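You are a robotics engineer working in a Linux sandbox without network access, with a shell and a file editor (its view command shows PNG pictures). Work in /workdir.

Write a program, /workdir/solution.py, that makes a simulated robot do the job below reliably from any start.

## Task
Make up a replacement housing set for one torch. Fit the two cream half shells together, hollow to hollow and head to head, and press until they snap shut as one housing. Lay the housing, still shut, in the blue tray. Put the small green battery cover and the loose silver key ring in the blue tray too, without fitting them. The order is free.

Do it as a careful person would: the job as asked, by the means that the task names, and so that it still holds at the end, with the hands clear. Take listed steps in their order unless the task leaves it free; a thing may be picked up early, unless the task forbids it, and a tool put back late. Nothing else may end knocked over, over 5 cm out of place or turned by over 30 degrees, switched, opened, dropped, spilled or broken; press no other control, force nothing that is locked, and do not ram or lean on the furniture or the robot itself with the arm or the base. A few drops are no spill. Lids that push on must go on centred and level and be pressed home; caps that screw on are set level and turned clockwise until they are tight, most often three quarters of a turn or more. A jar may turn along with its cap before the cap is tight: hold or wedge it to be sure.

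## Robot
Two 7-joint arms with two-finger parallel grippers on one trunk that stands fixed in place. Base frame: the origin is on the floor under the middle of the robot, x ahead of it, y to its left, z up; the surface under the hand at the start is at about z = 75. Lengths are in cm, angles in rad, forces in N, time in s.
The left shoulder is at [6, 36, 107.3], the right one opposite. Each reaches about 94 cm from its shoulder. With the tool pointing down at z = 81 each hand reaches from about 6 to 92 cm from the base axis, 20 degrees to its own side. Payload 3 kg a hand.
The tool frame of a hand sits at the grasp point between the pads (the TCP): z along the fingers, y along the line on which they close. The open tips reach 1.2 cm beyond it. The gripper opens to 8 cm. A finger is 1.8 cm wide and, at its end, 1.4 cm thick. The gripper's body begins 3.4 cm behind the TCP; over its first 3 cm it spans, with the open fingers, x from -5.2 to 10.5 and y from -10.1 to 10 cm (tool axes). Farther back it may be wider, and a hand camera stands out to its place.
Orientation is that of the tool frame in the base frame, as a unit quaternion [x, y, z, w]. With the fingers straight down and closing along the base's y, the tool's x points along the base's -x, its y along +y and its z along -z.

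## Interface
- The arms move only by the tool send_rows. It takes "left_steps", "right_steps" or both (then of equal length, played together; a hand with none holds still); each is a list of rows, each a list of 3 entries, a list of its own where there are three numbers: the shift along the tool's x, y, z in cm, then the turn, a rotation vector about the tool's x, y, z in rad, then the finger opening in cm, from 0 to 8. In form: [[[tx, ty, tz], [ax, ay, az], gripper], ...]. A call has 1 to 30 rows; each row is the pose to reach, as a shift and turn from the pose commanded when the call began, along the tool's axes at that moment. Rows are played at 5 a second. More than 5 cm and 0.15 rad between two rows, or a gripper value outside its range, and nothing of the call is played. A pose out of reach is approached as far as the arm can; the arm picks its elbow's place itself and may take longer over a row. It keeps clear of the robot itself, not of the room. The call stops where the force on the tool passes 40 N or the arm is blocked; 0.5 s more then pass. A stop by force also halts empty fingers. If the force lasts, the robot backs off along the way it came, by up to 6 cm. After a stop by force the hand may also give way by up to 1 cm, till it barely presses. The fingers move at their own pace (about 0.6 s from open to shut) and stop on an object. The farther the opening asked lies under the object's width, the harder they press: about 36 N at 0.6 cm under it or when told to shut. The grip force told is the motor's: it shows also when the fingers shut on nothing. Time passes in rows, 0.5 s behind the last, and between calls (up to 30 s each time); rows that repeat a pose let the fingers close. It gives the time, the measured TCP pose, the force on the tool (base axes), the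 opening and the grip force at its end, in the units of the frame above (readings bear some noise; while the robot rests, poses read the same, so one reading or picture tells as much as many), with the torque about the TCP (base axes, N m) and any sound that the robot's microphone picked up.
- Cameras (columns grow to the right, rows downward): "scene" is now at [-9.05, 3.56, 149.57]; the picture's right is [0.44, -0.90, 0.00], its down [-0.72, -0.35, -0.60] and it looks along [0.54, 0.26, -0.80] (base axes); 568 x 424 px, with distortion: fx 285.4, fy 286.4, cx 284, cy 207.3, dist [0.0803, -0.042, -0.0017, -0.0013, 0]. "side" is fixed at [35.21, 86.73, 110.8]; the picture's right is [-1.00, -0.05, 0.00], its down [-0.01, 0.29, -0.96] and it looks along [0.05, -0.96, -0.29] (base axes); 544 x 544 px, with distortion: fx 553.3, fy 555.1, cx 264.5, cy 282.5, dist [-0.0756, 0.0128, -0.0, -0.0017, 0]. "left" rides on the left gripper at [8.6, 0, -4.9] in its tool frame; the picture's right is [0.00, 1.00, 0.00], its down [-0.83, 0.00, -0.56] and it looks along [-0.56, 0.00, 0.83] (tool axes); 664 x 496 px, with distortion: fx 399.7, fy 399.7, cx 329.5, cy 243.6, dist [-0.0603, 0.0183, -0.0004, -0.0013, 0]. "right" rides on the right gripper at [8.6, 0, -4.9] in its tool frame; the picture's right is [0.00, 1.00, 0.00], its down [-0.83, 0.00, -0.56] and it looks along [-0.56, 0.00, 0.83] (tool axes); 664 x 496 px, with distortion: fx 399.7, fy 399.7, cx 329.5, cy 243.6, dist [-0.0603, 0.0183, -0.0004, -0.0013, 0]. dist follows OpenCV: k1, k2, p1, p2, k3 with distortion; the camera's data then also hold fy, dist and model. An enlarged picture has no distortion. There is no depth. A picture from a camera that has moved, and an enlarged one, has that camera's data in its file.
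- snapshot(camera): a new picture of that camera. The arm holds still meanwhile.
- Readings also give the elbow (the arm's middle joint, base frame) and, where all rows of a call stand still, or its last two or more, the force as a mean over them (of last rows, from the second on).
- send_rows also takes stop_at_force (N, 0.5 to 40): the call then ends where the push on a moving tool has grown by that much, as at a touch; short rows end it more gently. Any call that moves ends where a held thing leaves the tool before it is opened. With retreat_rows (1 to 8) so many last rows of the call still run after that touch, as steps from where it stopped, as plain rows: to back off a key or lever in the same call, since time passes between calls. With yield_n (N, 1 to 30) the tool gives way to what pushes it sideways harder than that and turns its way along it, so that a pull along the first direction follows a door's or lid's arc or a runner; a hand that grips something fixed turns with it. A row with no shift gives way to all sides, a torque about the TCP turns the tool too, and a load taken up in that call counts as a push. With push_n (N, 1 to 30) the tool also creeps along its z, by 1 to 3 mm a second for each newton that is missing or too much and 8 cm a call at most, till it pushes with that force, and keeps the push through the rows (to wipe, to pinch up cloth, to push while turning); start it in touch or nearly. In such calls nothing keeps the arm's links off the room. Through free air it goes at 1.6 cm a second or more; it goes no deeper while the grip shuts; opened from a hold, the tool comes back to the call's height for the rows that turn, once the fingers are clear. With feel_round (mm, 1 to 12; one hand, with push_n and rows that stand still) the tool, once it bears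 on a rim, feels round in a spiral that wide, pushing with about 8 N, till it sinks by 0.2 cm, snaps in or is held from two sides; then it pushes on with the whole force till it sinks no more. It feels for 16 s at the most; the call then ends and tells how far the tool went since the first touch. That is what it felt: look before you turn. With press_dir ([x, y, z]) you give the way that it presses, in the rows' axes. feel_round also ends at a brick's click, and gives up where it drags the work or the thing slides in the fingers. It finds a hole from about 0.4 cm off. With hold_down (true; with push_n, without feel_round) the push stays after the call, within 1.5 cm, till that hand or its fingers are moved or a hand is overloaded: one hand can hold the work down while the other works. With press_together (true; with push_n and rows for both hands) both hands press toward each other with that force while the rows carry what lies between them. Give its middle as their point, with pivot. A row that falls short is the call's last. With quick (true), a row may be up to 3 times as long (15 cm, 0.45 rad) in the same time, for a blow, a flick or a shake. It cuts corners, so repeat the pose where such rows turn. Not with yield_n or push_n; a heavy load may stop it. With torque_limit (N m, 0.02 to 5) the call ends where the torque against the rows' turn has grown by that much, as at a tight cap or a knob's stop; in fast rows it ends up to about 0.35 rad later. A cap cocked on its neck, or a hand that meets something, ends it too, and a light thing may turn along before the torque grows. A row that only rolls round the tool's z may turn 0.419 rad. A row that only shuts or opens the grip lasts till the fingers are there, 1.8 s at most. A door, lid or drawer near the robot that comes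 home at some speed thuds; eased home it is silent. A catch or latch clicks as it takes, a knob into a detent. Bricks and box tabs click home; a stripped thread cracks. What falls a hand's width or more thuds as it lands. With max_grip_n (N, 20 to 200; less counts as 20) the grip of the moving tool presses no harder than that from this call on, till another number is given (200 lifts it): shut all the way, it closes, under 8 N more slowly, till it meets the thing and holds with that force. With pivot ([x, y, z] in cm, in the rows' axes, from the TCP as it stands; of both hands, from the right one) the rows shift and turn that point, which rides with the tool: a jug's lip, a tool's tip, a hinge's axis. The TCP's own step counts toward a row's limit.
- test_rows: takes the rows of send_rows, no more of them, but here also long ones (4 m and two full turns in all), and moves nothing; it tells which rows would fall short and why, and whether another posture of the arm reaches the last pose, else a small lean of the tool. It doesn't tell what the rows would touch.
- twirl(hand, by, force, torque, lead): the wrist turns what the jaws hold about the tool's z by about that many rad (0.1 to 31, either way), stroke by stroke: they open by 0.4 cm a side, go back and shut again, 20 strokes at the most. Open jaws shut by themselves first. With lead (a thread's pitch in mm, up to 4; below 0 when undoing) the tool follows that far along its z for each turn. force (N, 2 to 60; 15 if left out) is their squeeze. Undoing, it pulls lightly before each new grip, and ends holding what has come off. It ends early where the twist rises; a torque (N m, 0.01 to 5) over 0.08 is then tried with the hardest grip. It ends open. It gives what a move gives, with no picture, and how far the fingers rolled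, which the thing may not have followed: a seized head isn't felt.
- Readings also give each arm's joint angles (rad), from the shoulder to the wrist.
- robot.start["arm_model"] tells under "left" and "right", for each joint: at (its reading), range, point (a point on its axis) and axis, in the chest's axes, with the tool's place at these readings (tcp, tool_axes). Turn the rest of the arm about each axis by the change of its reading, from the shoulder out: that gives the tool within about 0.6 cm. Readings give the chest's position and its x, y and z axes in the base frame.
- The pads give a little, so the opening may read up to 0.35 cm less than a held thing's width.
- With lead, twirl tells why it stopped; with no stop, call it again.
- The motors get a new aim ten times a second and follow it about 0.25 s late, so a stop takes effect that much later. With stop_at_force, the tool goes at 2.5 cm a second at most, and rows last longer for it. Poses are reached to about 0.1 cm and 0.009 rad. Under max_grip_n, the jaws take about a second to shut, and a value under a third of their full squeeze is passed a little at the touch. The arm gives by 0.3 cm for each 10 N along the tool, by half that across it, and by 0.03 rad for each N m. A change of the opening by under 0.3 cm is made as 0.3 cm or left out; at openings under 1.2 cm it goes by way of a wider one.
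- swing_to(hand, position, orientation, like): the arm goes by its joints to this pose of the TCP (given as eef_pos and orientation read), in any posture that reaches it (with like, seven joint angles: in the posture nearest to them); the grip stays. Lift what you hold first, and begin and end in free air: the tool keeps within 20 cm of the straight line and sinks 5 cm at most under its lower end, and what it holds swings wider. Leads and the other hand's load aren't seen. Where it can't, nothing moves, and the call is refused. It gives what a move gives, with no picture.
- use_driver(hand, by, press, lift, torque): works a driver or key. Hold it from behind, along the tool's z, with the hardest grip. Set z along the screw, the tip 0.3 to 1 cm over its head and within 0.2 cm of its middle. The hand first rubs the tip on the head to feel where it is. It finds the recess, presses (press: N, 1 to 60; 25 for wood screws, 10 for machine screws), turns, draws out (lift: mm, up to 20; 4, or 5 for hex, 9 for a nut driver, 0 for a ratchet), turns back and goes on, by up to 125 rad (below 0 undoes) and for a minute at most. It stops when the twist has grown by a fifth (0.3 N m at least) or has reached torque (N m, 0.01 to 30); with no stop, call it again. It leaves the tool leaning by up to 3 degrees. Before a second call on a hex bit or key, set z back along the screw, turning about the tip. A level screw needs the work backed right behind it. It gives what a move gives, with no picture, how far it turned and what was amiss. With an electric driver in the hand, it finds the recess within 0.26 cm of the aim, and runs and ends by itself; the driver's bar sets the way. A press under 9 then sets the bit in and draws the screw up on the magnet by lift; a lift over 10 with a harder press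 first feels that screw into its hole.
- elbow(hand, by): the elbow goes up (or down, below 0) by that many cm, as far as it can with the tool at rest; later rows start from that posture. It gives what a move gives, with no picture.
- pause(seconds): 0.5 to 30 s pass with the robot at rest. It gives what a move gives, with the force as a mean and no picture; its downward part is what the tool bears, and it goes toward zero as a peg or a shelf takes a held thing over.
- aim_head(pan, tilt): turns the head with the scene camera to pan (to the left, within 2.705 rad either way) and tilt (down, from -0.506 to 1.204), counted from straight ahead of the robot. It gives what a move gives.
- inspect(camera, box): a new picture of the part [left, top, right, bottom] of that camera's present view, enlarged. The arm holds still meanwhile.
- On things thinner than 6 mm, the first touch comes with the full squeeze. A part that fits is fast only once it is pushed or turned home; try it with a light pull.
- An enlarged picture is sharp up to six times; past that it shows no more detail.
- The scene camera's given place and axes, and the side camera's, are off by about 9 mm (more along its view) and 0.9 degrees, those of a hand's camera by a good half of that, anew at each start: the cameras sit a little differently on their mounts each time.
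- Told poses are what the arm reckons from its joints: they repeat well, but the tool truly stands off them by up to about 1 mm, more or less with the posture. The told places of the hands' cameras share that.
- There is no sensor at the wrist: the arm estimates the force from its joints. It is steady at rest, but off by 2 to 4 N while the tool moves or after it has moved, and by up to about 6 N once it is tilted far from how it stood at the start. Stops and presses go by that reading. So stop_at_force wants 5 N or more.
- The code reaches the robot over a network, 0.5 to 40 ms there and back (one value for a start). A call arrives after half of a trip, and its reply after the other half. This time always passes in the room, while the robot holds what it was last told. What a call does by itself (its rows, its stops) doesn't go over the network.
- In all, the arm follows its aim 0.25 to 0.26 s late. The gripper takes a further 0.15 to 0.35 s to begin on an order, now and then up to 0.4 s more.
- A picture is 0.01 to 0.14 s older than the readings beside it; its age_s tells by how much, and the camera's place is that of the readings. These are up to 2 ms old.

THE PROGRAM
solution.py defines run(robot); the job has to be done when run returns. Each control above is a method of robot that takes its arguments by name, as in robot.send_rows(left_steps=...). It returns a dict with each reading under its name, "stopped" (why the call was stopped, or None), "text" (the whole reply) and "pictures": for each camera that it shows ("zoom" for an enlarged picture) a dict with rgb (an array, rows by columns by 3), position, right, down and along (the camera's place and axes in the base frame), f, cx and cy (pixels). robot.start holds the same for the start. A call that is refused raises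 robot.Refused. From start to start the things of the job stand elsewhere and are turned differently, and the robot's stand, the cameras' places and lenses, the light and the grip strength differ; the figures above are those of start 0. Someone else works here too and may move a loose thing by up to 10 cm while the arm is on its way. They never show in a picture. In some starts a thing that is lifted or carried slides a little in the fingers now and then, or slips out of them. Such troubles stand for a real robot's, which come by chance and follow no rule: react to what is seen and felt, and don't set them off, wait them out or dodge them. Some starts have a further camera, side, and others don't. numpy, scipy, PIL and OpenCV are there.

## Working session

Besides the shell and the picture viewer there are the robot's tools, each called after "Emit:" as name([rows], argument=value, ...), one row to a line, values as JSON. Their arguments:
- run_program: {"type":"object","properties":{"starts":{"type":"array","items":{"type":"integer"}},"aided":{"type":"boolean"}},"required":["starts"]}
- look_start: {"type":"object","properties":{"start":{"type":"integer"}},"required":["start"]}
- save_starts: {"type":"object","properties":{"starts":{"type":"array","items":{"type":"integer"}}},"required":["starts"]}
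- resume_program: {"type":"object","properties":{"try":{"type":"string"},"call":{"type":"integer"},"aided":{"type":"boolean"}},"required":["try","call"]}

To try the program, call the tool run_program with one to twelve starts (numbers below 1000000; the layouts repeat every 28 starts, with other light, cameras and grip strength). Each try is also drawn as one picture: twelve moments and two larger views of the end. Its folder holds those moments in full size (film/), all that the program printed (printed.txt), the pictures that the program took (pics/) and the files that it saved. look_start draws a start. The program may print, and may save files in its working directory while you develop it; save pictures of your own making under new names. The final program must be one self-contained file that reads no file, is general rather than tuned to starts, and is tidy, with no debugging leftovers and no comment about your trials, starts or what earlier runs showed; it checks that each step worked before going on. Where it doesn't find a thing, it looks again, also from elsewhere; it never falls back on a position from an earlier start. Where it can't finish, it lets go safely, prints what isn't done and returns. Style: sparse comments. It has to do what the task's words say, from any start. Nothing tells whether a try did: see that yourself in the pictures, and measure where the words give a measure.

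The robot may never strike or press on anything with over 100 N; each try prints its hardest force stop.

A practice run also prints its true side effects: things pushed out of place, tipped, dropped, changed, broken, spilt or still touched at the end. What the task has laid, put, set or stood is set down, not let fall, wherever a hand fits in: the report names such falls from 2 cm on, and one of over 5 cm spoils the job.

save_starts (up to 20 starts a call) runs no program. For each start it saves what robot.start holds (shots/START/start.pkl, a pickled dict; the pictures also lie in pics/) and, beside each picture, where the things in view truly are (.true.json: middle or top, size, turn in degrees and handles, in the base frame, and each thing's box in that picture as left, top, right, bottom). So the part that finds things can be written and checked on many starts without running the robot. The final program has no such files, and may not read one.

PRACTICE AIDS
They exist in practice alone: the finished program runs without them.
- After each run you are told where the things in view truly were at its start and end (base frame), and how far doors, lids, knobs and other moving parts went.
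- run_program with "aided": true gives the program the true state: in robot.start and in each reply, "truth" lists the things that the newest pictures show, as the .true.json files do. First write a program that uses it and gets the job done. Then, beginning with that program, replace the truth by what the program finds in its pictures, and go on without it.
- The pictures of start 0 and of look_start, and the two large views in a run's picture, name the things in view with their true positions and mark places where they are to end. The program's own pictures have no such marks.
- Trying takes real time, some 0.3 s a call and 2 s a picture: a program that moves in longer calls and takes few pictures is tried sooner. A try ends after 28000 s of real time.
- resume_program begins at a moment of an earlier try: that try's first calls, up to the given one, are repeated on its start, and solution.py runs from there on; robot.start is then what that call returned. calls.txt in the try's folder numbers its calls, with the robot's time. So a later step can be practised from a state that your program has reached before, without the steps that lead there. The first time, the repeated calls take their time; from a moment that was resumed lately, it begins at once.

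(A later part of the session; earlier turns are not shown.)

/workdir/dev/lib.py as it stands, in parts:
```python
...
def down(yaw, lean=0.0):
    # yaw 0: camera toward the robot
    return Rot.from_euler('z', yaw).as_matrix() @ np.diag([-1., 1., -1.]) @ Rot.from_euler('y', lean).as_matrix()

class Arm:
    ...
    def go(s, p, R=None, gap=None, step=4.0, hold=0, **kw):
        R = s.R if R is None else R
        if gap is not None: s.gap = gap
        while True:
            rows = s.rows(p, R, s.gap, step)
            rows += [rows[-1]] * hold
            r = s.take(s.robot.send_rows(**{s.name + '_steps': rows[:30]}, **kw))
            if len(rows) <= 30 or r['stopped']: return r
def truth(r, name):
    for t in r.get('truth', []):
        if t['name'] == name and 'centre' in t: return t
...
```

Emit:
run_program(starts=[0], aided=true)

```text
start 0: the program ran to its end; ended at 61 s after 70 calls; force stops 0; side effects: none; picture: runs/003_start0/film.png
truly, at the start (base frame, cm): lower shell middle [42.2, -9.7, 75.7], turned 148.0 degrees; blue parts tray top [37.8, 18.3, 75.3], turned -134.0 degrees; battery cover middle [59.9, -0.7, 75.2], turned -172.0 degrees; blue parts tray middle [37.8, 18.3, 77.0], turned -134.0 degrees; key ring middle [55.2, -6.7, 75.1], turned 157.0 degrees; press lever middle [63.9, 31.2, 100.2], turned to -0.0 degrees (shut 0.0, open 100.0); press ram middle [69.0, 27.0, 91.0], slid to -0.0 (shut 0.0, open 5.2); screw jar middle [56.0, 46.0, 78.0], turned 90.0 degrees; torch button middle [63.0, 41.2, 76.4], slid to -0.0 (shut 0.0, open 0.1); torch middle [64.0, 42.0, 76.2], turned 159.0 degrees; tester power slider middle [80.3, 44.9, 81.7], slid to 0.0 (shut 0.0, open 1.0); light module middle [68.4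, -16.1, 75.7], turned -131.0 degrees; light module middle [68.1, -22.0, 75.5], turned -96.0 degrees; light tester middle [86.0, 42.0, 78.1], turned 90.0 degrees; mating upper half middle [47.8, 2.0, 75.7], turned 90.0 degrees; light module middle [71.6, -17.7, 75.7], turned -106.0 degrees
truly, at the end (base frame, cm): lower shell middle [42.2, -9.7, 75.7], turned 148.0 degrees; blue parts tray top [37.8, 18.3, 75.3], turned -134.0 degrees; battery cover middle [59.9, -0.7, 75.2], turned -172.0 degrees; blue parts tray middle [37.8, 18.3, 77.0], turned -134.0 degrees; key ring middle [55.2, -6.7, 75.1], turned 157.0 degrees; press lever middle [63.9, 31.2, 100.2], turned to -0.0 degrees (shut 0.0, open 100.0); mating upper half middle [47.8, 2.0, 75.7], turned 90.0 degrees; light module middle [68.4, -16.1, 75.7], turned -131.0 degrees; press ram middle [69.0, 27.0, 91.0], slid to -0.0 (shut 0.0, open 5.2); light module middle [71.6, -17.7, 75.7], turned -106.0 degrees; light module middle [68.1, -22.0, 75.5], turned -96.0 degrees; light module middle [72.3, -20.5, 75.7], turned 59.0 degrees; light module middle [76.3, -18.7, 75.7], turned -144.0 degrees; light module middle [78.0, -16.3, 75.8], turned -68.0 degrees; light module middle [79.8, -10.3, 75.5], turned 100.0 degrees; light module middle [72.0, -25.9, 75.5], turned -80.0 degrees
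truly, parts that move: press lever turns from 0 (shut) to 100 (open) degrees: -0 at the start, -0 to -0 on the way, -0 at the end; press ram slides from 0 (shut) to 52 (open) mm: -0 at the start, -0 to -0 on the way, -0 at the end; torch button slides from 0 (shut) to 1 (open) mm: -0 at the start, -0 to -0 on the way, -0 at the end; tester power slider slides from 0 (shut) to 10 (open) mm: 0 at the start, 0 to 0 on the way, 0 at the end; module switch slides from 0 (shut) to 0 (open) mm: -0 at the start, -0 to -0 on the way, -0 at the end
'chest axes', 'head pan, tilt', 'truth', 'pictures'] []
lower shell 0 -0.59 [46.52 -9.71 82.21] [ 0.0025 -0.0019 -1.    ] [330.25366951 247.01579537] 15.390425 (498, 664, 3) 900.3 330.4 242.1 [ 0.0026 -0.002  -1.    ]
lower shell 0 0.0 [42.19 -9.66 83.54] [ 0.5637  0.0029 -0.826 ] [327.88981069 244.23854037] 15.380435 (498, 664, 3) 904.5 336.1 247.9 [ 0.5635  0.0028 -0.8261]
lower shell 1.2 0.0 [42.2  -9.66 83.56] [ 0.2099  0.5218 -0.8269] [327.98022458 242.38049127] 15.388094000000002 (498, 664, 3) 904.9 336.1 252.5 [ 0.2097  0.5218 -0.827 ]
lower shell -1.2 0.0 [42.13 -9.62 83.57] [ 0.2017 -0.5207 -0.8295] [332.8515727  245.26230111] 15.471983999999999 (498, 664, 3) 908.5 324.6 246.7 [ 0.2018 -0.5206 -0.8296]
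lower shell 0 0.3 [39.94 -9.7  83.21] [ 0.7822 -0.0037 -0.623 ] [331.23880737 242.57699683] 15.423371000000001 (498, 664, 3) 904.1 328.1 252.5 [ 0.7818 -0.0035 -0.6235]
mating upper half 0 -0.59 [52.25  2.09 82.27] [ 0.0052  0.0019 -1.    ] [327.95480923 243.29255854] 15.420307000000001 (498, 664, 3) 904.9 336.1 250.2 [ 0.005   0.0015 -1.    ]
mating upper half 0 0.0 [47.8   2.01 83.56] [ 0.5622 -0.003  -0.8269] [330.42584019 244.00358861] 15.450682999999994 (498, 664, 3) 908.5 330.5 249.0 [ 0.5623 -0.0029 -0.8269]
mating upper half 1.2 0.0 [47.8   2.   83.58] [ 0.206   0.5239 -0.8265] [327.71436108 243.18112278] 15.439239999999996 (498, 664, 3) 909.1 337.3 251.4 [ 0.206   0.5239 -0.8266]
mating upper half -1.2 0.0 [47.84  2.02 83.51] [ 0.2026 -0.5215 -0.8288] [331.17655978 244.1309795 ] 15.372107000000003 (498, 664, 3) 900.0 329.3 249.0 [ 0.2025 -0.5215 -0.8288]
mating upper half 0 0.3 [45.5   2.02 83.19] [ 0.7787  0.0042 -0.6274] [328.09760543 244.21749155] 15.442548 (498, 664, 3) 909.1 336.2 249.0 [ 0.7786  0.0041 -0.6275]
battery cover 0 -0.59 [64.22 -0.68 81.72] [ 0.0069 -0.0056 -1.    ] [330.68082198 246.54059923] 15.421742000000002 (498, 664, 3) 904.5 330.5 243.3 [ 0.0057 -0.0054 -1.    ]
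battery cover 0 0 [59.92 -0.68 83.04] [ 0.5629 -0.0039 -0.8265] [330.79826373 244.17559922] 15.404719999999998 (498, 664, 3) 904.5 330.5 247.9 [ 0.5627 -0.004  -0.8266]
key ring 0 -0.59 [59.65 -6.8  81.62] [ 0.0038  0.0035 -1.    ] [331.22503044 243.62952146] 15.38064800000001 (498, 664, 3) 904.1 328.1 250.2 [ 0.0035  0.0033 -1.    ]
key ring 0 0 [55.22 -6.68 82.95] [ 5.646e-01  6.000e-04 -8.254e-01] [329.22395709 243.65989414] 15.388954000000005 (498, 664, 3) 904.5 332.7 250.3 [ 5.646e-01  7.000e-04 -8.254e-01]
2.26 times; it has an f, cx and cy of its own
```

```bash
cd /workdir; ls runs/003_start0 runs/003_start0/pics | head -30; head -30 runs/003_start0/printed.txt | cut -c1-400; tail -22 runs/003_start0/printed.txt; python3 - <<'E'
import pickle,cv2,numpy as np
o=pickle.load(open('runs/003_start0/views.pkl','rb'))
ims=[z['rgb'][:,:,::-1] for *_,z in o]
cv2.imwrite('dev/m.png',np.vstack([np.hstack(ims[0:2]),np.hstack(ims[2:4])]))
cv2.imwrite('dev/m2.png',np.vstack([np.hstack(ims[5:7]),np.hstack(ims[7:9])]))
cv2.imwrite('dev/m3.png',np.vstack([np.hstack(ims[10:12]),np.hstack(ims[12:14])]))
E
```

```text
runs/003_start0:
calls.txt
film
film.png
pics
printed.txt
solution.py
views.pkl

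runs/003_start0/pics:
000_left.json
000_left.png
000_right.json
000_right.png
000_scene.json
000_scene.png
000_side.json
000_side.png
004_right.json
004_right.png
005_zoom.json
005_zoom.png
010_right.json
010_right.png
011_zoom.json
011_zoom.png
016_right.json
016_right.png
017_zoom.json
017_zoom.png
<class 'list'> [{'name': 'lower shell', 'centre': [42.2, -9.7, 75.7], 'size': [6.3, 3.2, 1.5], 'yaw': 148.0, 'tilt': 4, 'foot_top_z': [74.7, 76.6]}, {'name': 'blue parts tray', 'top': [37.8, 18.3, 75.3], 'size': [13.2, 17.2], 'yaw': -134.0}, {'name': 'battery cover', 'centre': [59.9, -0.7, 75.2], 'size': [3.6, 1.3
time: 4.0
left_eef_pos: [57.28, 34.92, 105.12]
left_orientation: [0.001, 1.0, 0.0, 0.001]
left_force: [0.0, -0.1, 0.9]
left_ft_torque: [0.04, 0.02, -0.01]
left_finger_gap: 8.0
left_grasp_force: 0.1
left_joint angles: [0.023, -0.08, -0.002, 2.218, 0.0, 1.004, 0.021]
left_elbow: [11.71, 35.9, 139.51]
right_eef_pos: [46.52, -9.71, 82.21]
right_orientation: [0.0, 0.956, -0.001, -0.294]
right_force: [-0.5, -0.3, -1.4]
right_ft_torque: [0.13, 0.01, 0.03]
right_finger_gap: 8.0
right_grasp_force: 0.1
right_joint angles: [0.344, 0.508, 0.145, 2.039, 0.215, 1.145, 0.346]
right_elbow: [26.8, -27.28, 130.9]
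right joints allow a turn about the tool's z of: [1.92, -4.712]
chest position: [-0.01, -0.01, 107.3]
chest axes: [[1.0, 0.0, 0.0002], [0.0, 1.0, 0.0], [-0.0002, 0.0, 1.0]]
head pan, tilt: [0.45, 0.929]
['stopped', 'text', 'time', 'left_eef_pos', 'left_orientation', 'left_force', 'left_ft_torque', 'left_finger_gap', 'left_grasp_force', 'left_joint angles', 'left_elbow', 'right_eef_pos', 'right_orientation', 'right_force', 'right_ft_torque', 'right_finger_gap', 'right_grasp_force', 'right_joint angles', 'right_elbow', "right joints allow a turn about the tool's z of", 'chest position', 'chest axes
lower shell 0 -0.59 [46.52 -9.71 82.21] [ 0.0025 -0.0019 -1.    ] [330.25366951 247.01579537] 15.390425 (498, 664, 3) 900.3 330.4 242.1 [ 0.0026 -0.002  -1.    ]
lower shell 0 0.0 [42.19 -9.66 83.54] [ 0.5637  0.0029 -0.826 ] [327.88981069 244.23854037] 15.380435 (498, 664, 3) 904.5 336.1 247.9 [ 0.5635  0.0028 -0.8261]
lower shell 1.2 0.0 [42.2  -9.66 83.56] [ 0.2099  0.5218 -0.8269] [327.98022458 242.38049127] 15.388094000000002 (498, 664, 3) 904.9 336.1 252.5 [ 0.2097  0.5218 -0.827 ]
lower shell -1.2 0.0 [42.13 -9.62 83.57] [ 0.2017 -0.5207 -0.8295] [332.8515727  245.26230111] 15.471983999999999 (498, 664, 3) 908.5 324.6 246.7 [ 0.2018 -0.5206 -0.8296]
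lower shell 0 0.3 [39.94 -9.7  83.21] [ 0.7822 -0.0037 -0.623 ] [331.23880737 242.57699683] 15.423371000000001 (498, 664, 3) 904.1 328.1 252.5 [ 0.7818 -0.0035 -0.6235]
mating upper half 0 -0.59 [52.25  2.09 82.27] [ 0.0052  0.0019 -1.    ] [327.95480923 243.29255854] 15.420307000000001 (498, 664, 3) 904.9 336.1 250.2 [ 0.005   0.0015 -1.    ]
mating upper half 0 0.0 [47.8   2.01 83.56] [ 0.5622 -0.003  -0.8269] [330.42584019 244.00358861] 15.450682999999994 (498, 664, 3) 908.5 330.5 249.0 [ 0.5623 -0.0029 -0.8269]
right_joint angles: [0.344, 0.508, 0.145, 2.039, 0.215, 1.145, 0.346]
right_elbow: [26.8, -27.28, 130.9]
right joints allow a turn about the tool's z of: [1.92, -4.712]
chest position: [-0.01, -0.01, 107.3]
chest axes: [[1.0, 0.0, 0.0002], [0.0, 1.0, 0.0], [-0.0002, 0.0, 1.0]]
head pan, tilt: [0.45, 0.929]
['stopped', 'text', 'time', 'left_eef_pos', 'left_orientation', 'left_force', 'left_ft_torque', 'left_finger_gap', 'left_grasp_force', 'left_joint angles', 'left_elbow', 'right_eef_pos', 'right_orientation', 'right_force', 'right_ft_torque', 'right_finger_gap', 'right_grasp_force', 'right_joint angles', 'right_elbow', "right joints allow a turn about the tool's z of", 'chest position', 'chest axes', 'head pan, tilt', 'truth', 'pictures'] []
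lower shell 0 -0.59 [46.52 -9.71 82.21] [ 0.0025 -0.0019 -1.    ] [330.25366951 247.01579537] 15.390425 (498, 664, 3) 900.3 330.4 242.1 [ 0.0026 -0.002  -1.    ]
lower shell 0 0.0 [42.19 -9.66 83.54] [ 0.5637  0.0029 -0.826 ] [327.88981069 244.23854037] 15.380435 (498, 664, 3) 904.5 336.1 247.9 [ 0.5635  0.0028 -0.8261]
lower shell 1.2 0.0 [42.2  -9.66 83.56] [ 0.2099  0.5218 -0.8269] [327.98022458 242.38049127] 15.388094000000002 (498, 664, 3) 904.9 336.1 252.5 [ 0.2097  0.5218 -0.827 ]
lower shell -1.2 0.0 [42.13 -9.62 83.57] [ 0.2017 -0.5207 -0.8295] [332.8515727  245.26230111] 15.471983999999999 (498, 664, 3) 908.5 324.6 246.7 [ 0.2018 -0.5206 -0.8296]
lower shell 0 0.3 [39.94 -9.7  83.21] [ 0.7822 -0.0037 -0.623 ] [331.23880737 242.57699683] 15.423371000000001 (498, 664, 3) 904.1 328.1 252.5 [ 0.7818 -0.0035 -0.6235]
mating upper half 0 -0.59 [52.25  2.09 82.27] [ 0.0052  0.0019 -1.    ] [327.95480923 243.29255854] 15.420307000000001 (498, 664, 3) 904.9 336.1 250.2 [ 0.005   0.0015 -1.    ]
mating upper half 0 0.0 [47.8   2.01 83.56] [ 0.5622 -0.003  -0.8269] [330.42584019 244.00358861] 15.450682999999994 (498, 664, 3) 908.5 330.5 249.0 [ 0.5623 -0.0029 -0.8269]
mating upper half 1.2 0.0 [47.8   2.   83.58] [ 0.206   0.5239 -0.8265] [327.71436108 243.18112278] 15.439239999999996 (498, 664, 3) 909.1 337.3 251.4 [ 0.206   0.5239 -0.8266]
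mating upper half -1.2 0.0 [47.84  2.02 83.51] [ 0.2026 -0.5215 -0.8288] [331.17655978 244.1309795 ] 15.372107000000003 (498, 664, 3) 900.0 329.3 249.0 [ 0.2025 -0.5215 -0.8288]
mating upper half 0 0.3 [45.5   2.02 83.19] [ 0.7787  0.0042 -0.6274] [328.09760543 244.21749155] 15.442548 (498, 664, 3) 909.1 336.2 249.0 [ 0.7786  0.0041 -0.6275]
battery cover 0 -0.59 [64.22 -0.68 81.72] [ 0.0069 -0.0056 -1.    ] [330.68082198 246.54059923] 15.421742000000002 (498, 664, 3) 904.5 330.5 243.3 [ 0.0057 -0.0054 -1.    ]
battery cover 0 0 [59.92 -0.68 83.04] [ 0.5629 -0.0039 -0.8265] [330.79826373 244.17559922] 15.404719999999998 (498, 664, 3) 904.5 330.5 247.9 [ 0.5627 -0.004  -0.8266]
key ring 0 -0.59 [59.65 -6.8  81.62] [ 0.0038  0.0035 -1.    ] [331.22503044 243.62952146] 15.38064800000001 (498, 664, 3) 904.1 328.1 250.2 [ 0.0035  0.0033 -1.    ]
key ring 0 0 [55.22 -6.68 82.95] [ 5.646e-01  6.000e-04 -8.254e-01] [329.22395709 243.65989414] 15.388954000000005 (498, 664, 3) 904.5 332.7 250.3 [ 5.646e-01  7.000e-04 -8.254e-01]
2.26 times; it has an f, cx and cy of its own
```

View /workdir/dev/m.png

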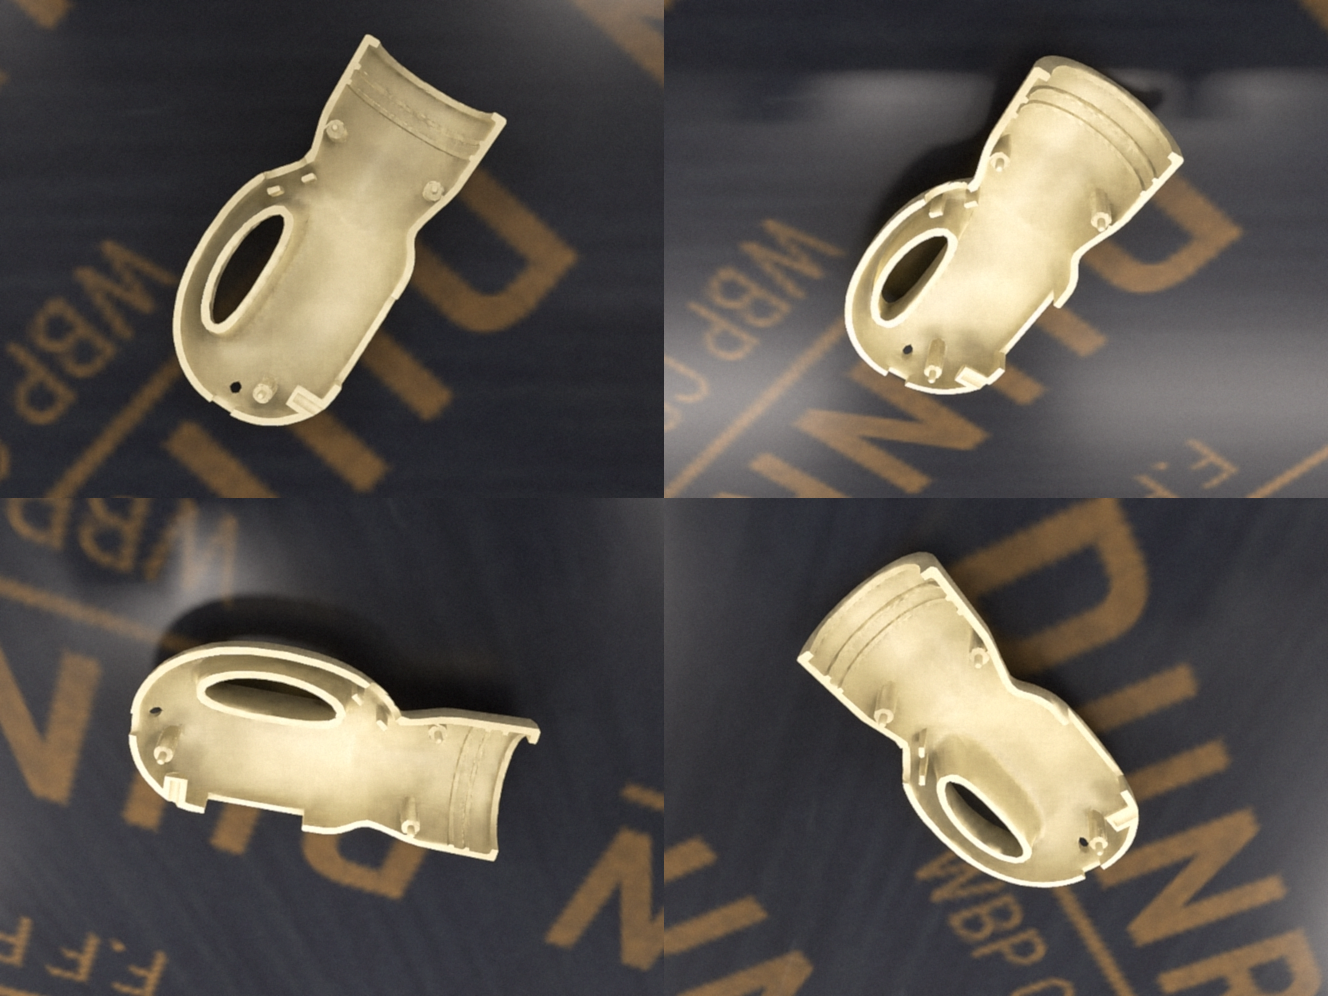

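View /workdir/dev/m2.png

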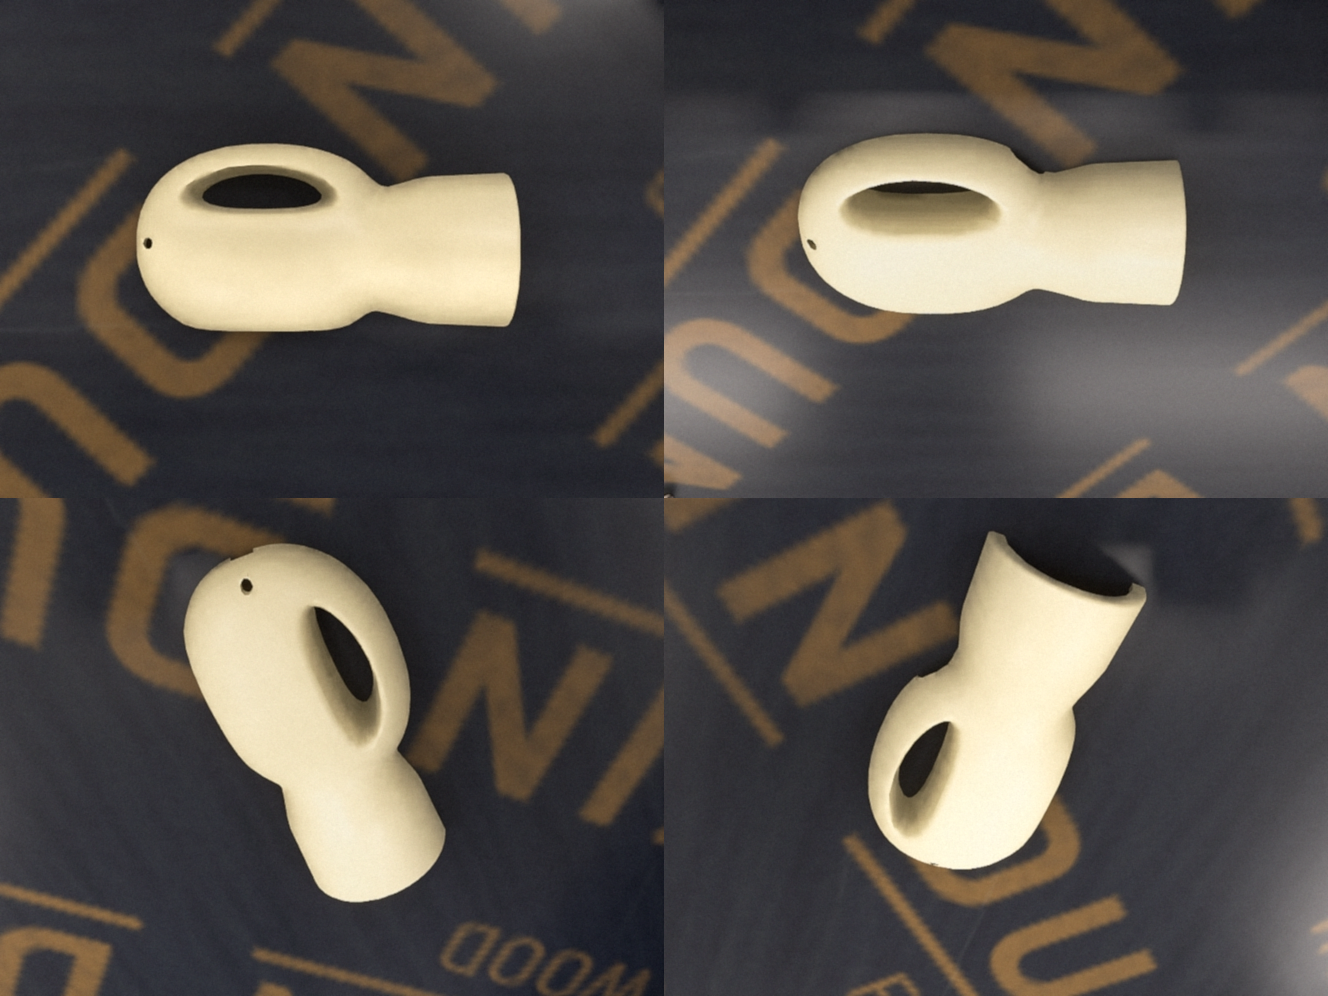

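View /workdir/dev/m3.png

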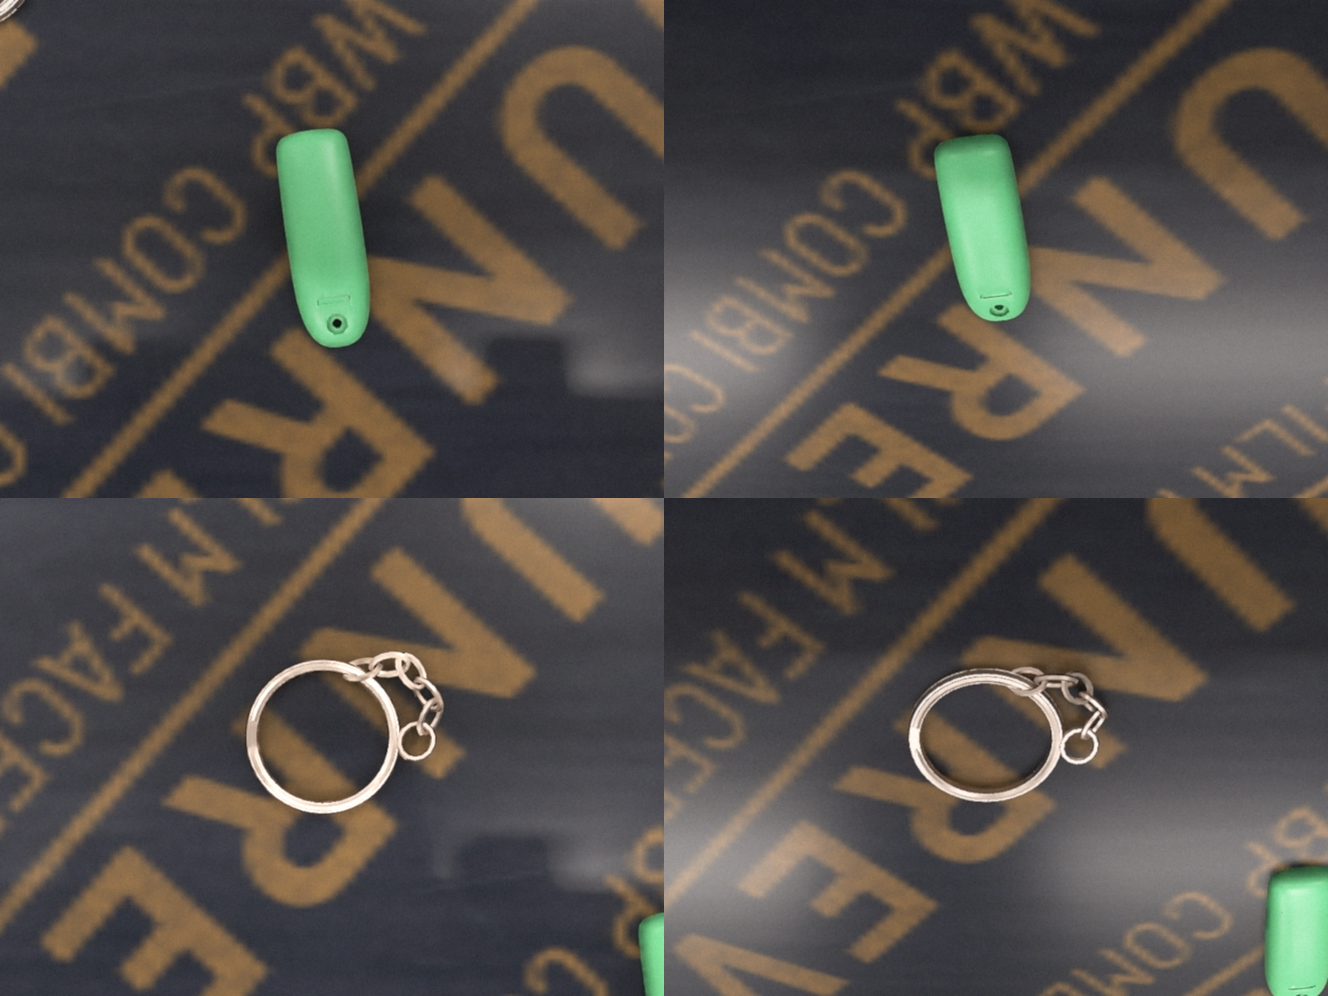

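```bash
cd /workdir; cat > dev/vis.py <<'E'
import numpy as np, cv2
from scipy.spatial.transform import Rotation as Rot
from scipy.optimize import least_squares
CAM_AXES = np.array([[0, 1, 0], [-0.8268, 0, -0.5625], [-0.5625, 0, 0.8268]]).T

class View:
    def __init__(s, pic, mount=None):
        s.rgb = pic['rgb']
        s.c0 = np.array(pic['position'], float)
        M = np.array([pic['right'], pic['down'], pic['along']], float).T
        u, _, vt = np.linalg.svd(M)
        s.R0 = u @ vt
        s.K = np.array([[pic['f'], 0, pic['cx']], [0, pic.get('fy', pic['f']), pic['cy']], [0, 0, 1.]])
        s.dist = np.array(pic.get('dist', np.zeros(5)), float)
        s.correct(np.zeros(6) if mount is None else mount)
    def correct(s, m):
        s.c = s.c0 + s.R0 @ m[:3]
        s.R = s.R0 @ Rot.from_rotvec(m[3:6]).as_matrix()
        return s
    def project(s, P):
        q = (np.asarray(P, float) - s.c) @ s.R
        z = np.maximum(q[..., 2], 1e-3)
        x, y = q[..., 0] / z, q[..., 1] / z
        k1, k2, p1, p2, k3 = s.dist
        r2 = np.minimum(x * x + y * y, 2.5)
        g = 1 + r2 * (k1 + r2 * (k2 + r2 * k3))
        u = x * g + 2 * p1 * x * y + p2 * (r2 + 2 * x * x)
        v = y * g + p1 * (r2 + 2 * y * y) + 2 * p2 * x * y
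        return np.stack([s.K[0, 0] * u + s.K[0, 2], s.K[1, 1] * v + s.K[1, 2]], -1)
    def rays(s, uv):
        n = cv2.undistortPointsIter(np.asarray(uv, float).reshape(-1, 1, 2), s.K, s.dist, None, None, (3, 20, 1e-6)).reshape(-1, 2)
        return np.c_[n, np.ones(len(n))] @ s.R.T
    def on_plane(s, uv, z):
        d = s.rays(uv)
        return s.c + d * ((z - s.c[2]) / d[:, 2])[:, None]
    def ortho(s, grid, img=None):
        uv = s.project(grid).astype(np.float32)
        img = s.rgb if img is None else img
        h, w = img.shape[:2]
        ok = (uv[..., 0] > 1) & (uv[..., 0] < w - 2) & (uv[..., 1] > 1) & (uv[..., 1] < h - 2)
        return cv2.remap(img, uv[..., 0], uv[..., 1], cv2.INTER_LINEAR), ok

def plane_grid(centre, half, res, z):
    a = np.arange(-half, half + res / 2, res)
    X, Y = np.meshgrid(centre[0] + a, centre[1] + a, indexing='ij')
    return np.dstack([X, Y, np.full_like(X, z)])

def lettering(v):
    f = v.rgb.astype(np.float32)
    o = f[..., 0] - f[..., 2]
    bad = cv2.dilate((f.min(2) > 125).astype(np.uint8) | (f[..., 1] > 165) | (f[..., 1] - f[..., 0] > 25) | (f[..., 2] - f[..., 0] > 50), np.ones((9, 9)))
    bad[int(.74 * len(bad)):] = 1
    return o, bad.astype(np.float32)

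def matches(a, b, centre, z, search, res=0.05, win=28):
    g = plane_grid(centre, 14, res, z)
    ims = []
    for v in (a, b):
        o, bad = lettering(v)
        im, ok = v.ortho(g, o)
        im = cv2.GaussianBlur(im, (0, 0), 1.0)
        ims.append((im - cv2.GaussianBlur(im, (0, 0), 10), ok & (v.ortho(g, bad)[0] < .01)))
    (A, oa), (B, ob) = ims
    S = int(search / res)
    good = cv2.erode((oa & ob).astype(np.uint8), np.ones((2 * win + 1,) * 2))
    e = win + S + 1
    good[:e] = good[-e:] = 0; good[:, :e] = good[:, -e:] = 0
    pts = cv2.goodFeaturesToTrack(A, 120, 0.05, 20, mask=good, blockSize=21)
    out = []
    for x, y in ([] if pts is None else pts.reshape(-1, 2).astype(int)):
        m = cv2.matchTemplate(B[y - win - S:y + win + S + 1, x - win - S:x + win + S + 1], A[y - win:y + win + 1, x - win:x + win + 1], cv2.TM_CCOEFF_NORMED)
        _, top, _, (i, j) = cv2.minMaxLoc(m)
        if top < .8 or not (0 < i < 2 * S and 0 < j < 2 * S): continue
        H = np.array([[m[j + 1, i] - 2 * top + m[j - 1, i], 0], [0, m[j, i + 1] - 2 * top + m[j, i - 1]]])
        H[0, 1] = H[1, 0] = (m[j + 1, i + 1] + m[j - 1, i - 1] - m[j + 1, i - 1] - m[j - 1, i + 1]) / 4
        d = -np.linalg.solve(H, [(m[j + 1, i] - m[j - 1, i]) / 2, (m[j, i + 1] - m[j, i - 1]) / 2])
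        if abs(d).max() > 1: continue
        P = g[y, x]
        out.append(np.r_[a.project(P), b.project(P + res * np.r_[j - S + d[0], i - S + d[1], 0])])
    return np.array(out).reshape(-1, 4)

def calibrate(views, z=75.0, verbose=False):
    x = np.r_[np.zeros(6), z]
    for search in (1.6, 0.4, 0.2):
        pairs = []
        for v in views: v.correct(x)
        spots = [v.on_plane([[330, 200]], x[6])[0] for v in views]
        for i in range(len(views)):
            for j in range(i):
                if np.linalg.norm(spots[i] - spots[j]) < 12:
                    m = matches(views[i], views[j], (spots[i] + spots[j]) / 2, x[6], search)
                    if len(m) > 3: pairs.append((views[i], views[j], m))
        def res(x):
            for v in views: v.correct(x)
            return np.concatenate([(a.on_plane(m[:, :2], x[6]) - b.on_plane(m[:, 2:], x[6]))[:, :2].ravel() for a, b, m in pairs] + [0.02 * x[:6] / [.5, .5, .5, .01, .01, .01], [0.02 * (x[6] - z)]])
        sol = least_squares(res, x, loss='soft_l1', f_scale=0.02, x_scale=[1, 1, 1, .05, .05, .05, 1])
        x = sol.x
        r = res(x)
        if verbose: print(len(pairs), len(r) // 2, x.round(4), np.median(abs(r)).round(4), np.percentile(abs(r), 90).round(4))
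    return x
E
cat > dev/t1.py <<'E'
import sys,pickle,time; sys.path.insert(0,'dev')
from vis import *
o=pickle.load(open('runs/003_start0/views.pkl','rb'))
print(o[0][4].keys())
for sl in (slice(0,5),slice(5,10),slice(0,14)):
    t=time.time(); x=calibrate([View(p) for _,_,_,p,z in o[sl]],verbose=True); print(time.time()-t)
E
python3 dev/t1.py
```

```text
dict_keys(['position', 'right', 'down', 'along', 'f', 'cx', 'cy', 'age_s', 'rgb'])
8 61 [ 7.31000e-02  3.76000e-02  1.06590e+01 -2.00000e-03  1.40000e-03
  1.54000e-02  7.55664e+01] 0.0327 0.1005
0 3 [ 0.  0.  0.  0.  0.  0. 75.] 0.0 0.0
2 18 [ 1.54000e-01  3.19500e-01  2.41500e-01  1.15000e-02 -5.30000e-03
  1.80000e-03  7.50683e+01] 0.0106 0.1245
3.996309280395508
9 72 [ 1.95700e-01  6.04000e-02  4.41920e+00 -3.80000e-03 -6.30000e-03
  2.10000e-03  7.51908e+01] 0.0169 0.0411
1 8 [-2.10000e-03  1.93300e-01 -1.16000e-02  2.40000e-03 -1.00000e-04
  1.20000e-03  7.50671e+01] 0.0013 0.0048
4 36 [ 2.28800e-01  9.81000e-02  1.65170e+00 -4.40000e-03 -6.80000e-03
  1.00000e-04  7.50964e+01] 0.0094 0.0435
3.9933173656463623
28 224 [ 1.93900e-01  1.48800e-01  5.74100e-01  4.00000e-04 -2.20000e-03
  2.60000e-03  7.50144e+01] 0.023 0.1082
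26 193 [ 2.12400e-01  1.49800e-01  5.68800e-01  0.00000e+00 -2.90000e-03
  3.10000e-03  7.50171e+01] 0.0223 0.1008
28 197 [ 1.98900e-01  1.43600e-01  5.69300e-01 -0.00000e+00 -2.70000e-03
  2.70000e-03  7.50177e+01] 0.0231 0.0848
17.766965866088867
```

```bash
cd /workdir; cat > dev/t2.py <<'E'
import sys,pickle,time; sys.path.insert(0,'dev')
from vis import *
o=pickle.load(open('runs/003_start0/views.pkl','rb'))
ims=[]
for k in (5,6):
    v=View(o[k][3]); oo,bad=lettering(v)
    ims.append(np.hstack([v.rgb[:,:,::-1], np.dstack([np.clip(oo*1.5+60,0,255)*(1-bad*.7)]*3).astype(np.uint8)]))
cv2.imwrite('dev/m.png',np.vstack(ims))
E
python3 dev/t2.py
```

```text
(no output)
```

View /workdir/dev/m.png

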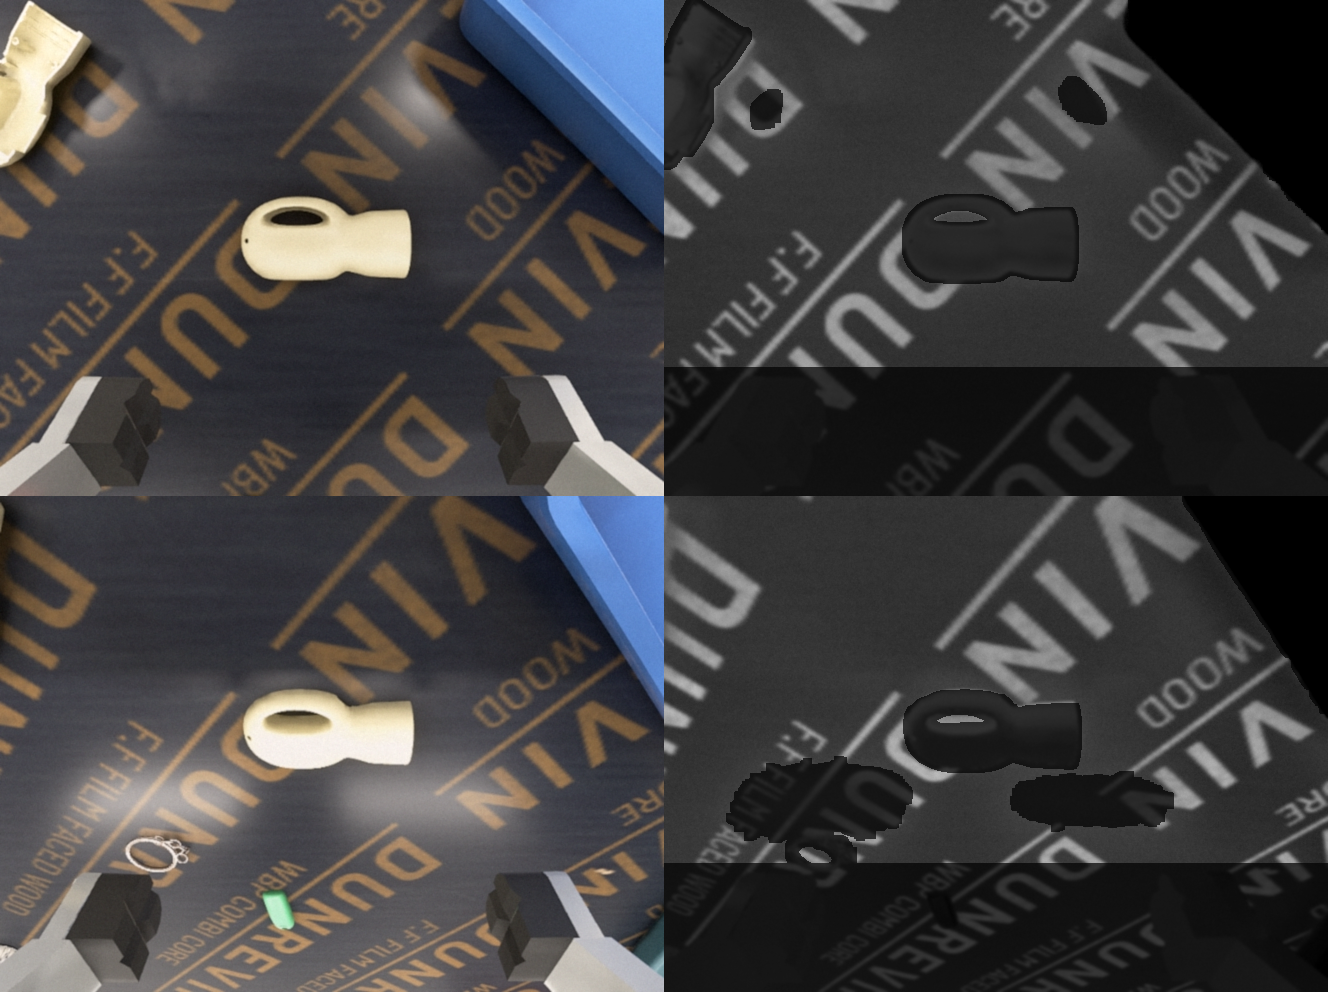

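```bash
cd /workdir; cat >> dev/lib.py <<'E'
def zoom(robot, cam, c, half, log, tag):
    pic = robot.snapshot(camera=cam)['pictures'][cam]
    uv, z = project(pic, c)
    h = half * pic['f'] / z
    H, W = pic['rgb'].shape[:2]
    box = [max(0, int(uv[0] - h)), max(0, int(uv[1] - .75 * h)), min(W, int(uv[0] + h)), min(H, int(uv[1] + .75 * h))]
    r = robot.inspect(camera=cam, box=box)
    log.append((tag, cam, pic, r['pictures']['zoom'], {k: v for k, v in r.items() if k != 'pictures'}))
    return r
def brief(tag, r, n='right'):
    extra = [l for l in r['text'].split('\n') if not l.startswith(('left', 'right_', 'chest', 'head', 'time', 'right joints'))]
    print(tag, r['time'], r[n + '_eef_pos'], r[n + '_force'], r[n + '_finger_gap'], r[n + '_grasp_force'], r['stopped'], extra)
def tr(tag, r):
    print('   truth', tag, [(t['name'][:5], t['centre'], t['yaw'], t['tilt']) for t in r.get('truth', []) if t['name'] in ('lower shell', 'mating upper half')])
def observe(left, c, az, dist=26, dep=0.2):
    R = down(az, 0) @ Rot.from_euler('y', -(np.pi / 2 - dep - 0.598)).as_matrix()
    along = R @ np.array([-.5625, 0, .8268])
    cam = c - dist * along
    p = cam - R @ np.array([8.6, 0, -4.9])
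    print('observe', along, cam, p)
    left.go([p[0], p[1], p[2] + 14], R)
    return left.go(p, R, hold=2)
E
cat > dev/e2.py <<'E'
def run(robot):
    a = Arm(robot, 'right'); l = Arm(robot, 'left')
    lo, up = truth(robot.start, 'lower shell'), truth(robot.start, 'mating upper half')
    log = []
    l.go(l.p + [-14, 0, 0])
    cu, cl = np.array(up['centre']), np.array(lo['centre'])
    cal = []
    for yaw, lean, d, off in [(0, 0.3, 12, (0, 0)), (1.0, 0, 8, (3, -2)), (2.2, 0.4, 14, (0, 0)), (3.1, 0, 8, (-2, -2)), (0.5, 0.55, 8, (2, 2)), (-0.9, 0.1, 10, (0, -3))]:
        R = down(yaw, lean)
        along = R @ np.array([-.5625, 0, .8268])
        p = np.array([47 + off[0], -16 + off[1], 75]) - (d + 8) * along - R @ np.array([8.6, 0, -4.9])
        a.go(p, R, hold=3)
        cal.append(robot.snapshot(camera='right')['pictures']['right'])
    pickle.dump(cal, open('cal.pkl', 'wb'))
    observe(l, cl + [0, 0, .6], np.radians(148 + 90 - 360), dep=0.3)
    yu, yl = np.radians(up['yaw']), np.radians(lo['yaw'])
    g = -1.1
    pu = cu + g * np.array([np.cos(yu), np.sin(yu), 0]); pl = cl + g * np.array([np.cos(yl), np.sin(yl), 0])
    a.go([pu[0], pu[1], 86], down(yu), gap=5)
    a.go([pu[0], pu[1], 78], down(yu), hold=2)
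    r = a.go([pu[0], pu[1], 76.35], down(yu), hold=2); brief('down', r)
    tr('before', zoom(robot, 'right', cu, 4.5, log, 'before grip'))
    r = a.go(a.p, gap=0, hold=5); brief('grip', r)
    tr('grip', zoom(robot, 'right', cu, 4.5, log, 'grip'))
    r = a.go([pu[0], pu[1], 80], down(yu), hold=2); brief('lift', r)
    tr('lift', zoom(robot, 'right', a.p, 4.5, log, 'lift'))
    r = a.go([pl[0], pl[1], 80], down(yl), hold=2); brief('over', r)
    r = a.go([pl[0], pl[1], 78.3], down(yl), hold=2); brief('over', r)
    tr('over', zoom(robot, 'right', a.p, 4.5, log, 'over'))
    zoom(robot, 'left', cl + [0, 0, 1], 4.5, log, 'over')
    r = a.go([pl[0], pl[1], 77.0], down(yl), step=0.1, stop_at_force=6); brief('touch', r)
    tr('touch', zoom(robot, 'right', a.p, 4.5, log, 'touch'))
    zoom(robot, 'left', cl + [0, 0, 1], 4.5, log, 'touch')
    for f in (15, 30):
        r = a.go(a.p, hold=10, push_n=f); brief('push', r)
        tr('push', zoom(robot, 'right', a.p, 4.5, log, 'push'))
        zoom(robot, 'left', cl + [0, 0, 1], 4.5, log, 'push')
    r = a.go(a.p + [0, 0, 2], hold=2); brief('up', r)
    tr('up', zoom(robot, 'right', a.p, 4.5, log, 'up'))
    zoom(robot, 'left', cl + [0, 0, 1], 4.5, log, 'up')
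    pickle.dump(log, open('views.pkl', 'wb'))
E
cat dev/lib.py dev/e2.py > solution.py
cat > dev/mont.py <<'E'
import sys,pickle,cv2,numpy as np
o=pickle.load(open(sys.argv[1]+'/views.pkl','rb'))
idx=[int(a) for a in sys.argv[2:]] or range(len(o))
ims=[]
for i in idx:
    im=cv2.resize(o[i][3]['rgb'][:,:,::-1],(498,372)).copy(); cv2.putText(im,f'{i} {o[i][0]} {o[i][1]}',(5,20),0,.6,(0,255,255),2); ims.append(im)
while len(ims)%3: ims.append(ims[0]*0)
cv2.imwrite('/workdir/dev/m.png',np.vstack([np.hstack(ims[i:i+3]) for i in range(0,len(ims),3)]))
E
```

```text
(no output)
```

Emit:
run_program(starts=[0], aided=true)

```text
start 0: the program ran to its end; ended at 51 s after 52 calls; force stops 0; side effects: none; picture: runs/004_start0/film.png
truly, at the start (base frame, cm): lower shell middle [42.2, -9.7, 75.7], turned 148.0 degrees; blue parts tray top [37.8, 18.3, 75.3], turned -134.0 degrees; battery cover middle [59.9, -0.7, 75.2], turned -172.0 degrees; blue parts tray middle [37.8, 18.3, 77.0], turned -134.0 degrees; key ring middle [55.2, -6.7, 75.1], turned 157.0 degrees; press lever middle [63.9, 31.2, 100.2], turned to -0.0 degrees (shut 0.0, open 100.0); press ram middle [69.0, 27.0, 91.0], slid to -0.0 (shut 0.0, open 5.2); screw jar middle [56.0, 46.0, 78.0], turned 90.0 degrees; torch button middle [63.0, 41.2, 76.4], slid to -0.0 (shut 0.0, open 0.1); torch middle [64.0, 42.0, 76.2], turned 159.0 degrees; tester power slider middle [80.3, 44.9, 81.7], slid to 0.0 (shut 0.0, open 1.0); light module middle [68.4, -16.1, 75.7], turned -131.0 degrees; light module middle [68.1, -22.0, 75.5], turned -96.0 degrees; light tester middle [86.0, 42.0, 78.1], turned 90.0 degrees; mating upper half middle [47.8, 2.0, 75.7], turned 90.0 degrees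; light module middle [71.6, -17.7, 75.7], turned -106.0 degrees
truly, at the end (base frame, cm): lower shell middle [42.2, -9.7, 75.7], turned 147.0 degrees; blue parts tray top [37.8, 18.3, 75.3], turned -134.0 degrees; battery cover middle [59.9, -0.7, 75.2], turned -172.0 degrees; blue parts tray middle [37.8, 18.3, 77.0], turned -134.0 degrees; key ring middle [55.2, -6.7, 75.1], turned 157.0 degrees; mating upper half middle [47.8, 2.0, 75.7], turned 90.0 degrees; light module middle [68.4, -16.1, 75.7], turned -131.0 degrees; light module middle [68.1, -22.0, 75.5], turned -96.0 degrees; light module middle [71.6, -17.7, 75.7], turned -106.0 degrees; press ram middle [69.0, 27.0, 91.0], slid to -0.0 (shut 0.0, open 5.2); light module middle [72.3, -20.5, 75.7], turned 59.0 degrees; light module middle [72.0, -25.9, 75.5], turned -80.0 degrees; light module middle [79.8, -10.3, 75.5], turned 100.0 degrees; light module middle [76.3, -18.7, 75.7], turned -144.0 degrees; press lever middle [63.9, 31.2, 100.2], turned to -0.0 degrees (shut 0.0, open 100.0); light module middle [76.5, -22.5, 75.7], turned -95.0 degrees
truly, parts that move: press lever turns from 0 (shut) to 100 (open) degrees: -0 at the start, -0 to -0 on the way, -0 at the end; press ram slides from 0 (shut) to 52 (open) mm: -0 at the start, -0 to -0 on the way, -0 at the end; torch button slides from 0 (shut) to 1 (open) mm: -0 at the start, -0 to -0 on the way, -0 at the end; tester power slider slides from 0 (shut) to 10 (open) mm: 0 at the start, 0 to 0 on the way, 0 at the end
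observe [-0.50615906 -0.81002382 -0.29608935] [55.36013558 11.36061937 83.9983231 ] [50.17780835  3.06716217 85.52542894]
down 32.5 [47.66, -3.21, 85.69] [-1.2, -1.0, -0.4] 5.0 0.0 None ['right hand out of reach, approached as far as the arm can: row 1 (row 1: the arm would meet the other arm; short by 2.5 cm and 0.122 rad)']
   truth before [('lower', [42.2, -9.7, 75.7], 148.0, 4), ('matin', [47.8, 2.0, 75.7], 90.0, 0)]
grip 34.7 [47.65, -3.21, 85.69] [-1.0, -1.1, -0.6] 0.0 27.1 None []
   truth grip [('lower', [42.2, -9.7, 75.7], 148.0, 4), ('matin', [47.8, 2.0, 75.7], 90.0, 0)]
lift 35.5 [47.65, -3.21, 85.69] [-1.1, -1.1, -0.5] 0.0 27.5 None ['right hand out of reach, approached as far as the arm can: row 1 (row 1: the arm would meet the other arm; short by 1.8 cm and 0.122 rad)']
   truth lift [('lower', [42.2, -9.7, 75.7], 148.0, 4), ('matin', [47.8, 2.0, 75.7], 90.0, 0)]
over 39.0 [43.13, -10.18, 80.0] [-1.7, 0.7, -1.5] 0.0 27.3 None []
over 40.1 [43.13, -10.33, 78.25] [-0.7, 0.1, -1.8] 0.0 27.5 None []
   truth over [('lower', [42.2, -9.7, 75.7], 148.0, 4), ('matin', [47.8, 2.0, 75.7], 90.0, 0)]
touch 43.2 [43.13, -10.28, 77.39] [-0.8, 0.1, 1.2] 0.0 27.2 stopped in row 12 (right hand): the force on the tool changed by as much as was asked; the commanded pose now lies on the row's line, as far along as the tool got ["stopped in row 12 (right hand): the force on the tool changed by as much as was asked; the commanded pose now lies on the row's line, as far along as the tool got"]
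   truth touch [('lower', [42.2, -9.7, 75.6], 147.0, 4), ('matin', [47.8, 2.0, 75.7], 90.0, 0)]
push 46.2 [43.15, -10.28, 77.36] [-3.9, -2.2, 13.1] 0.0 27.7 None []
   truth push [('lower', [42.2, -9.7, 75.6], 147.0, 3), ('matin', [47.8, 2.0, 75.7], 90.0, 0)]
push 49.1 [43.16, -10.27, 77.34] [-7.8, -5.3, 29.5] 0.0 28.3 None []
   truth push [('lower', [42.2, -9.7, 75.6], 147.0, 3), ('matin', [47.8, 2.0, 75.7], 90.0, 0)]
up 50.5 [43.07, -10.26, 78.18] [-0.5, -0.3, -2.0] 0.0 27.2 None []
   truth up [('lower', [42.2, -9.7, 75.7], 147.0, 4), ('matin', [47.8, 2.0, 75.7], 90.0, 0)]
```

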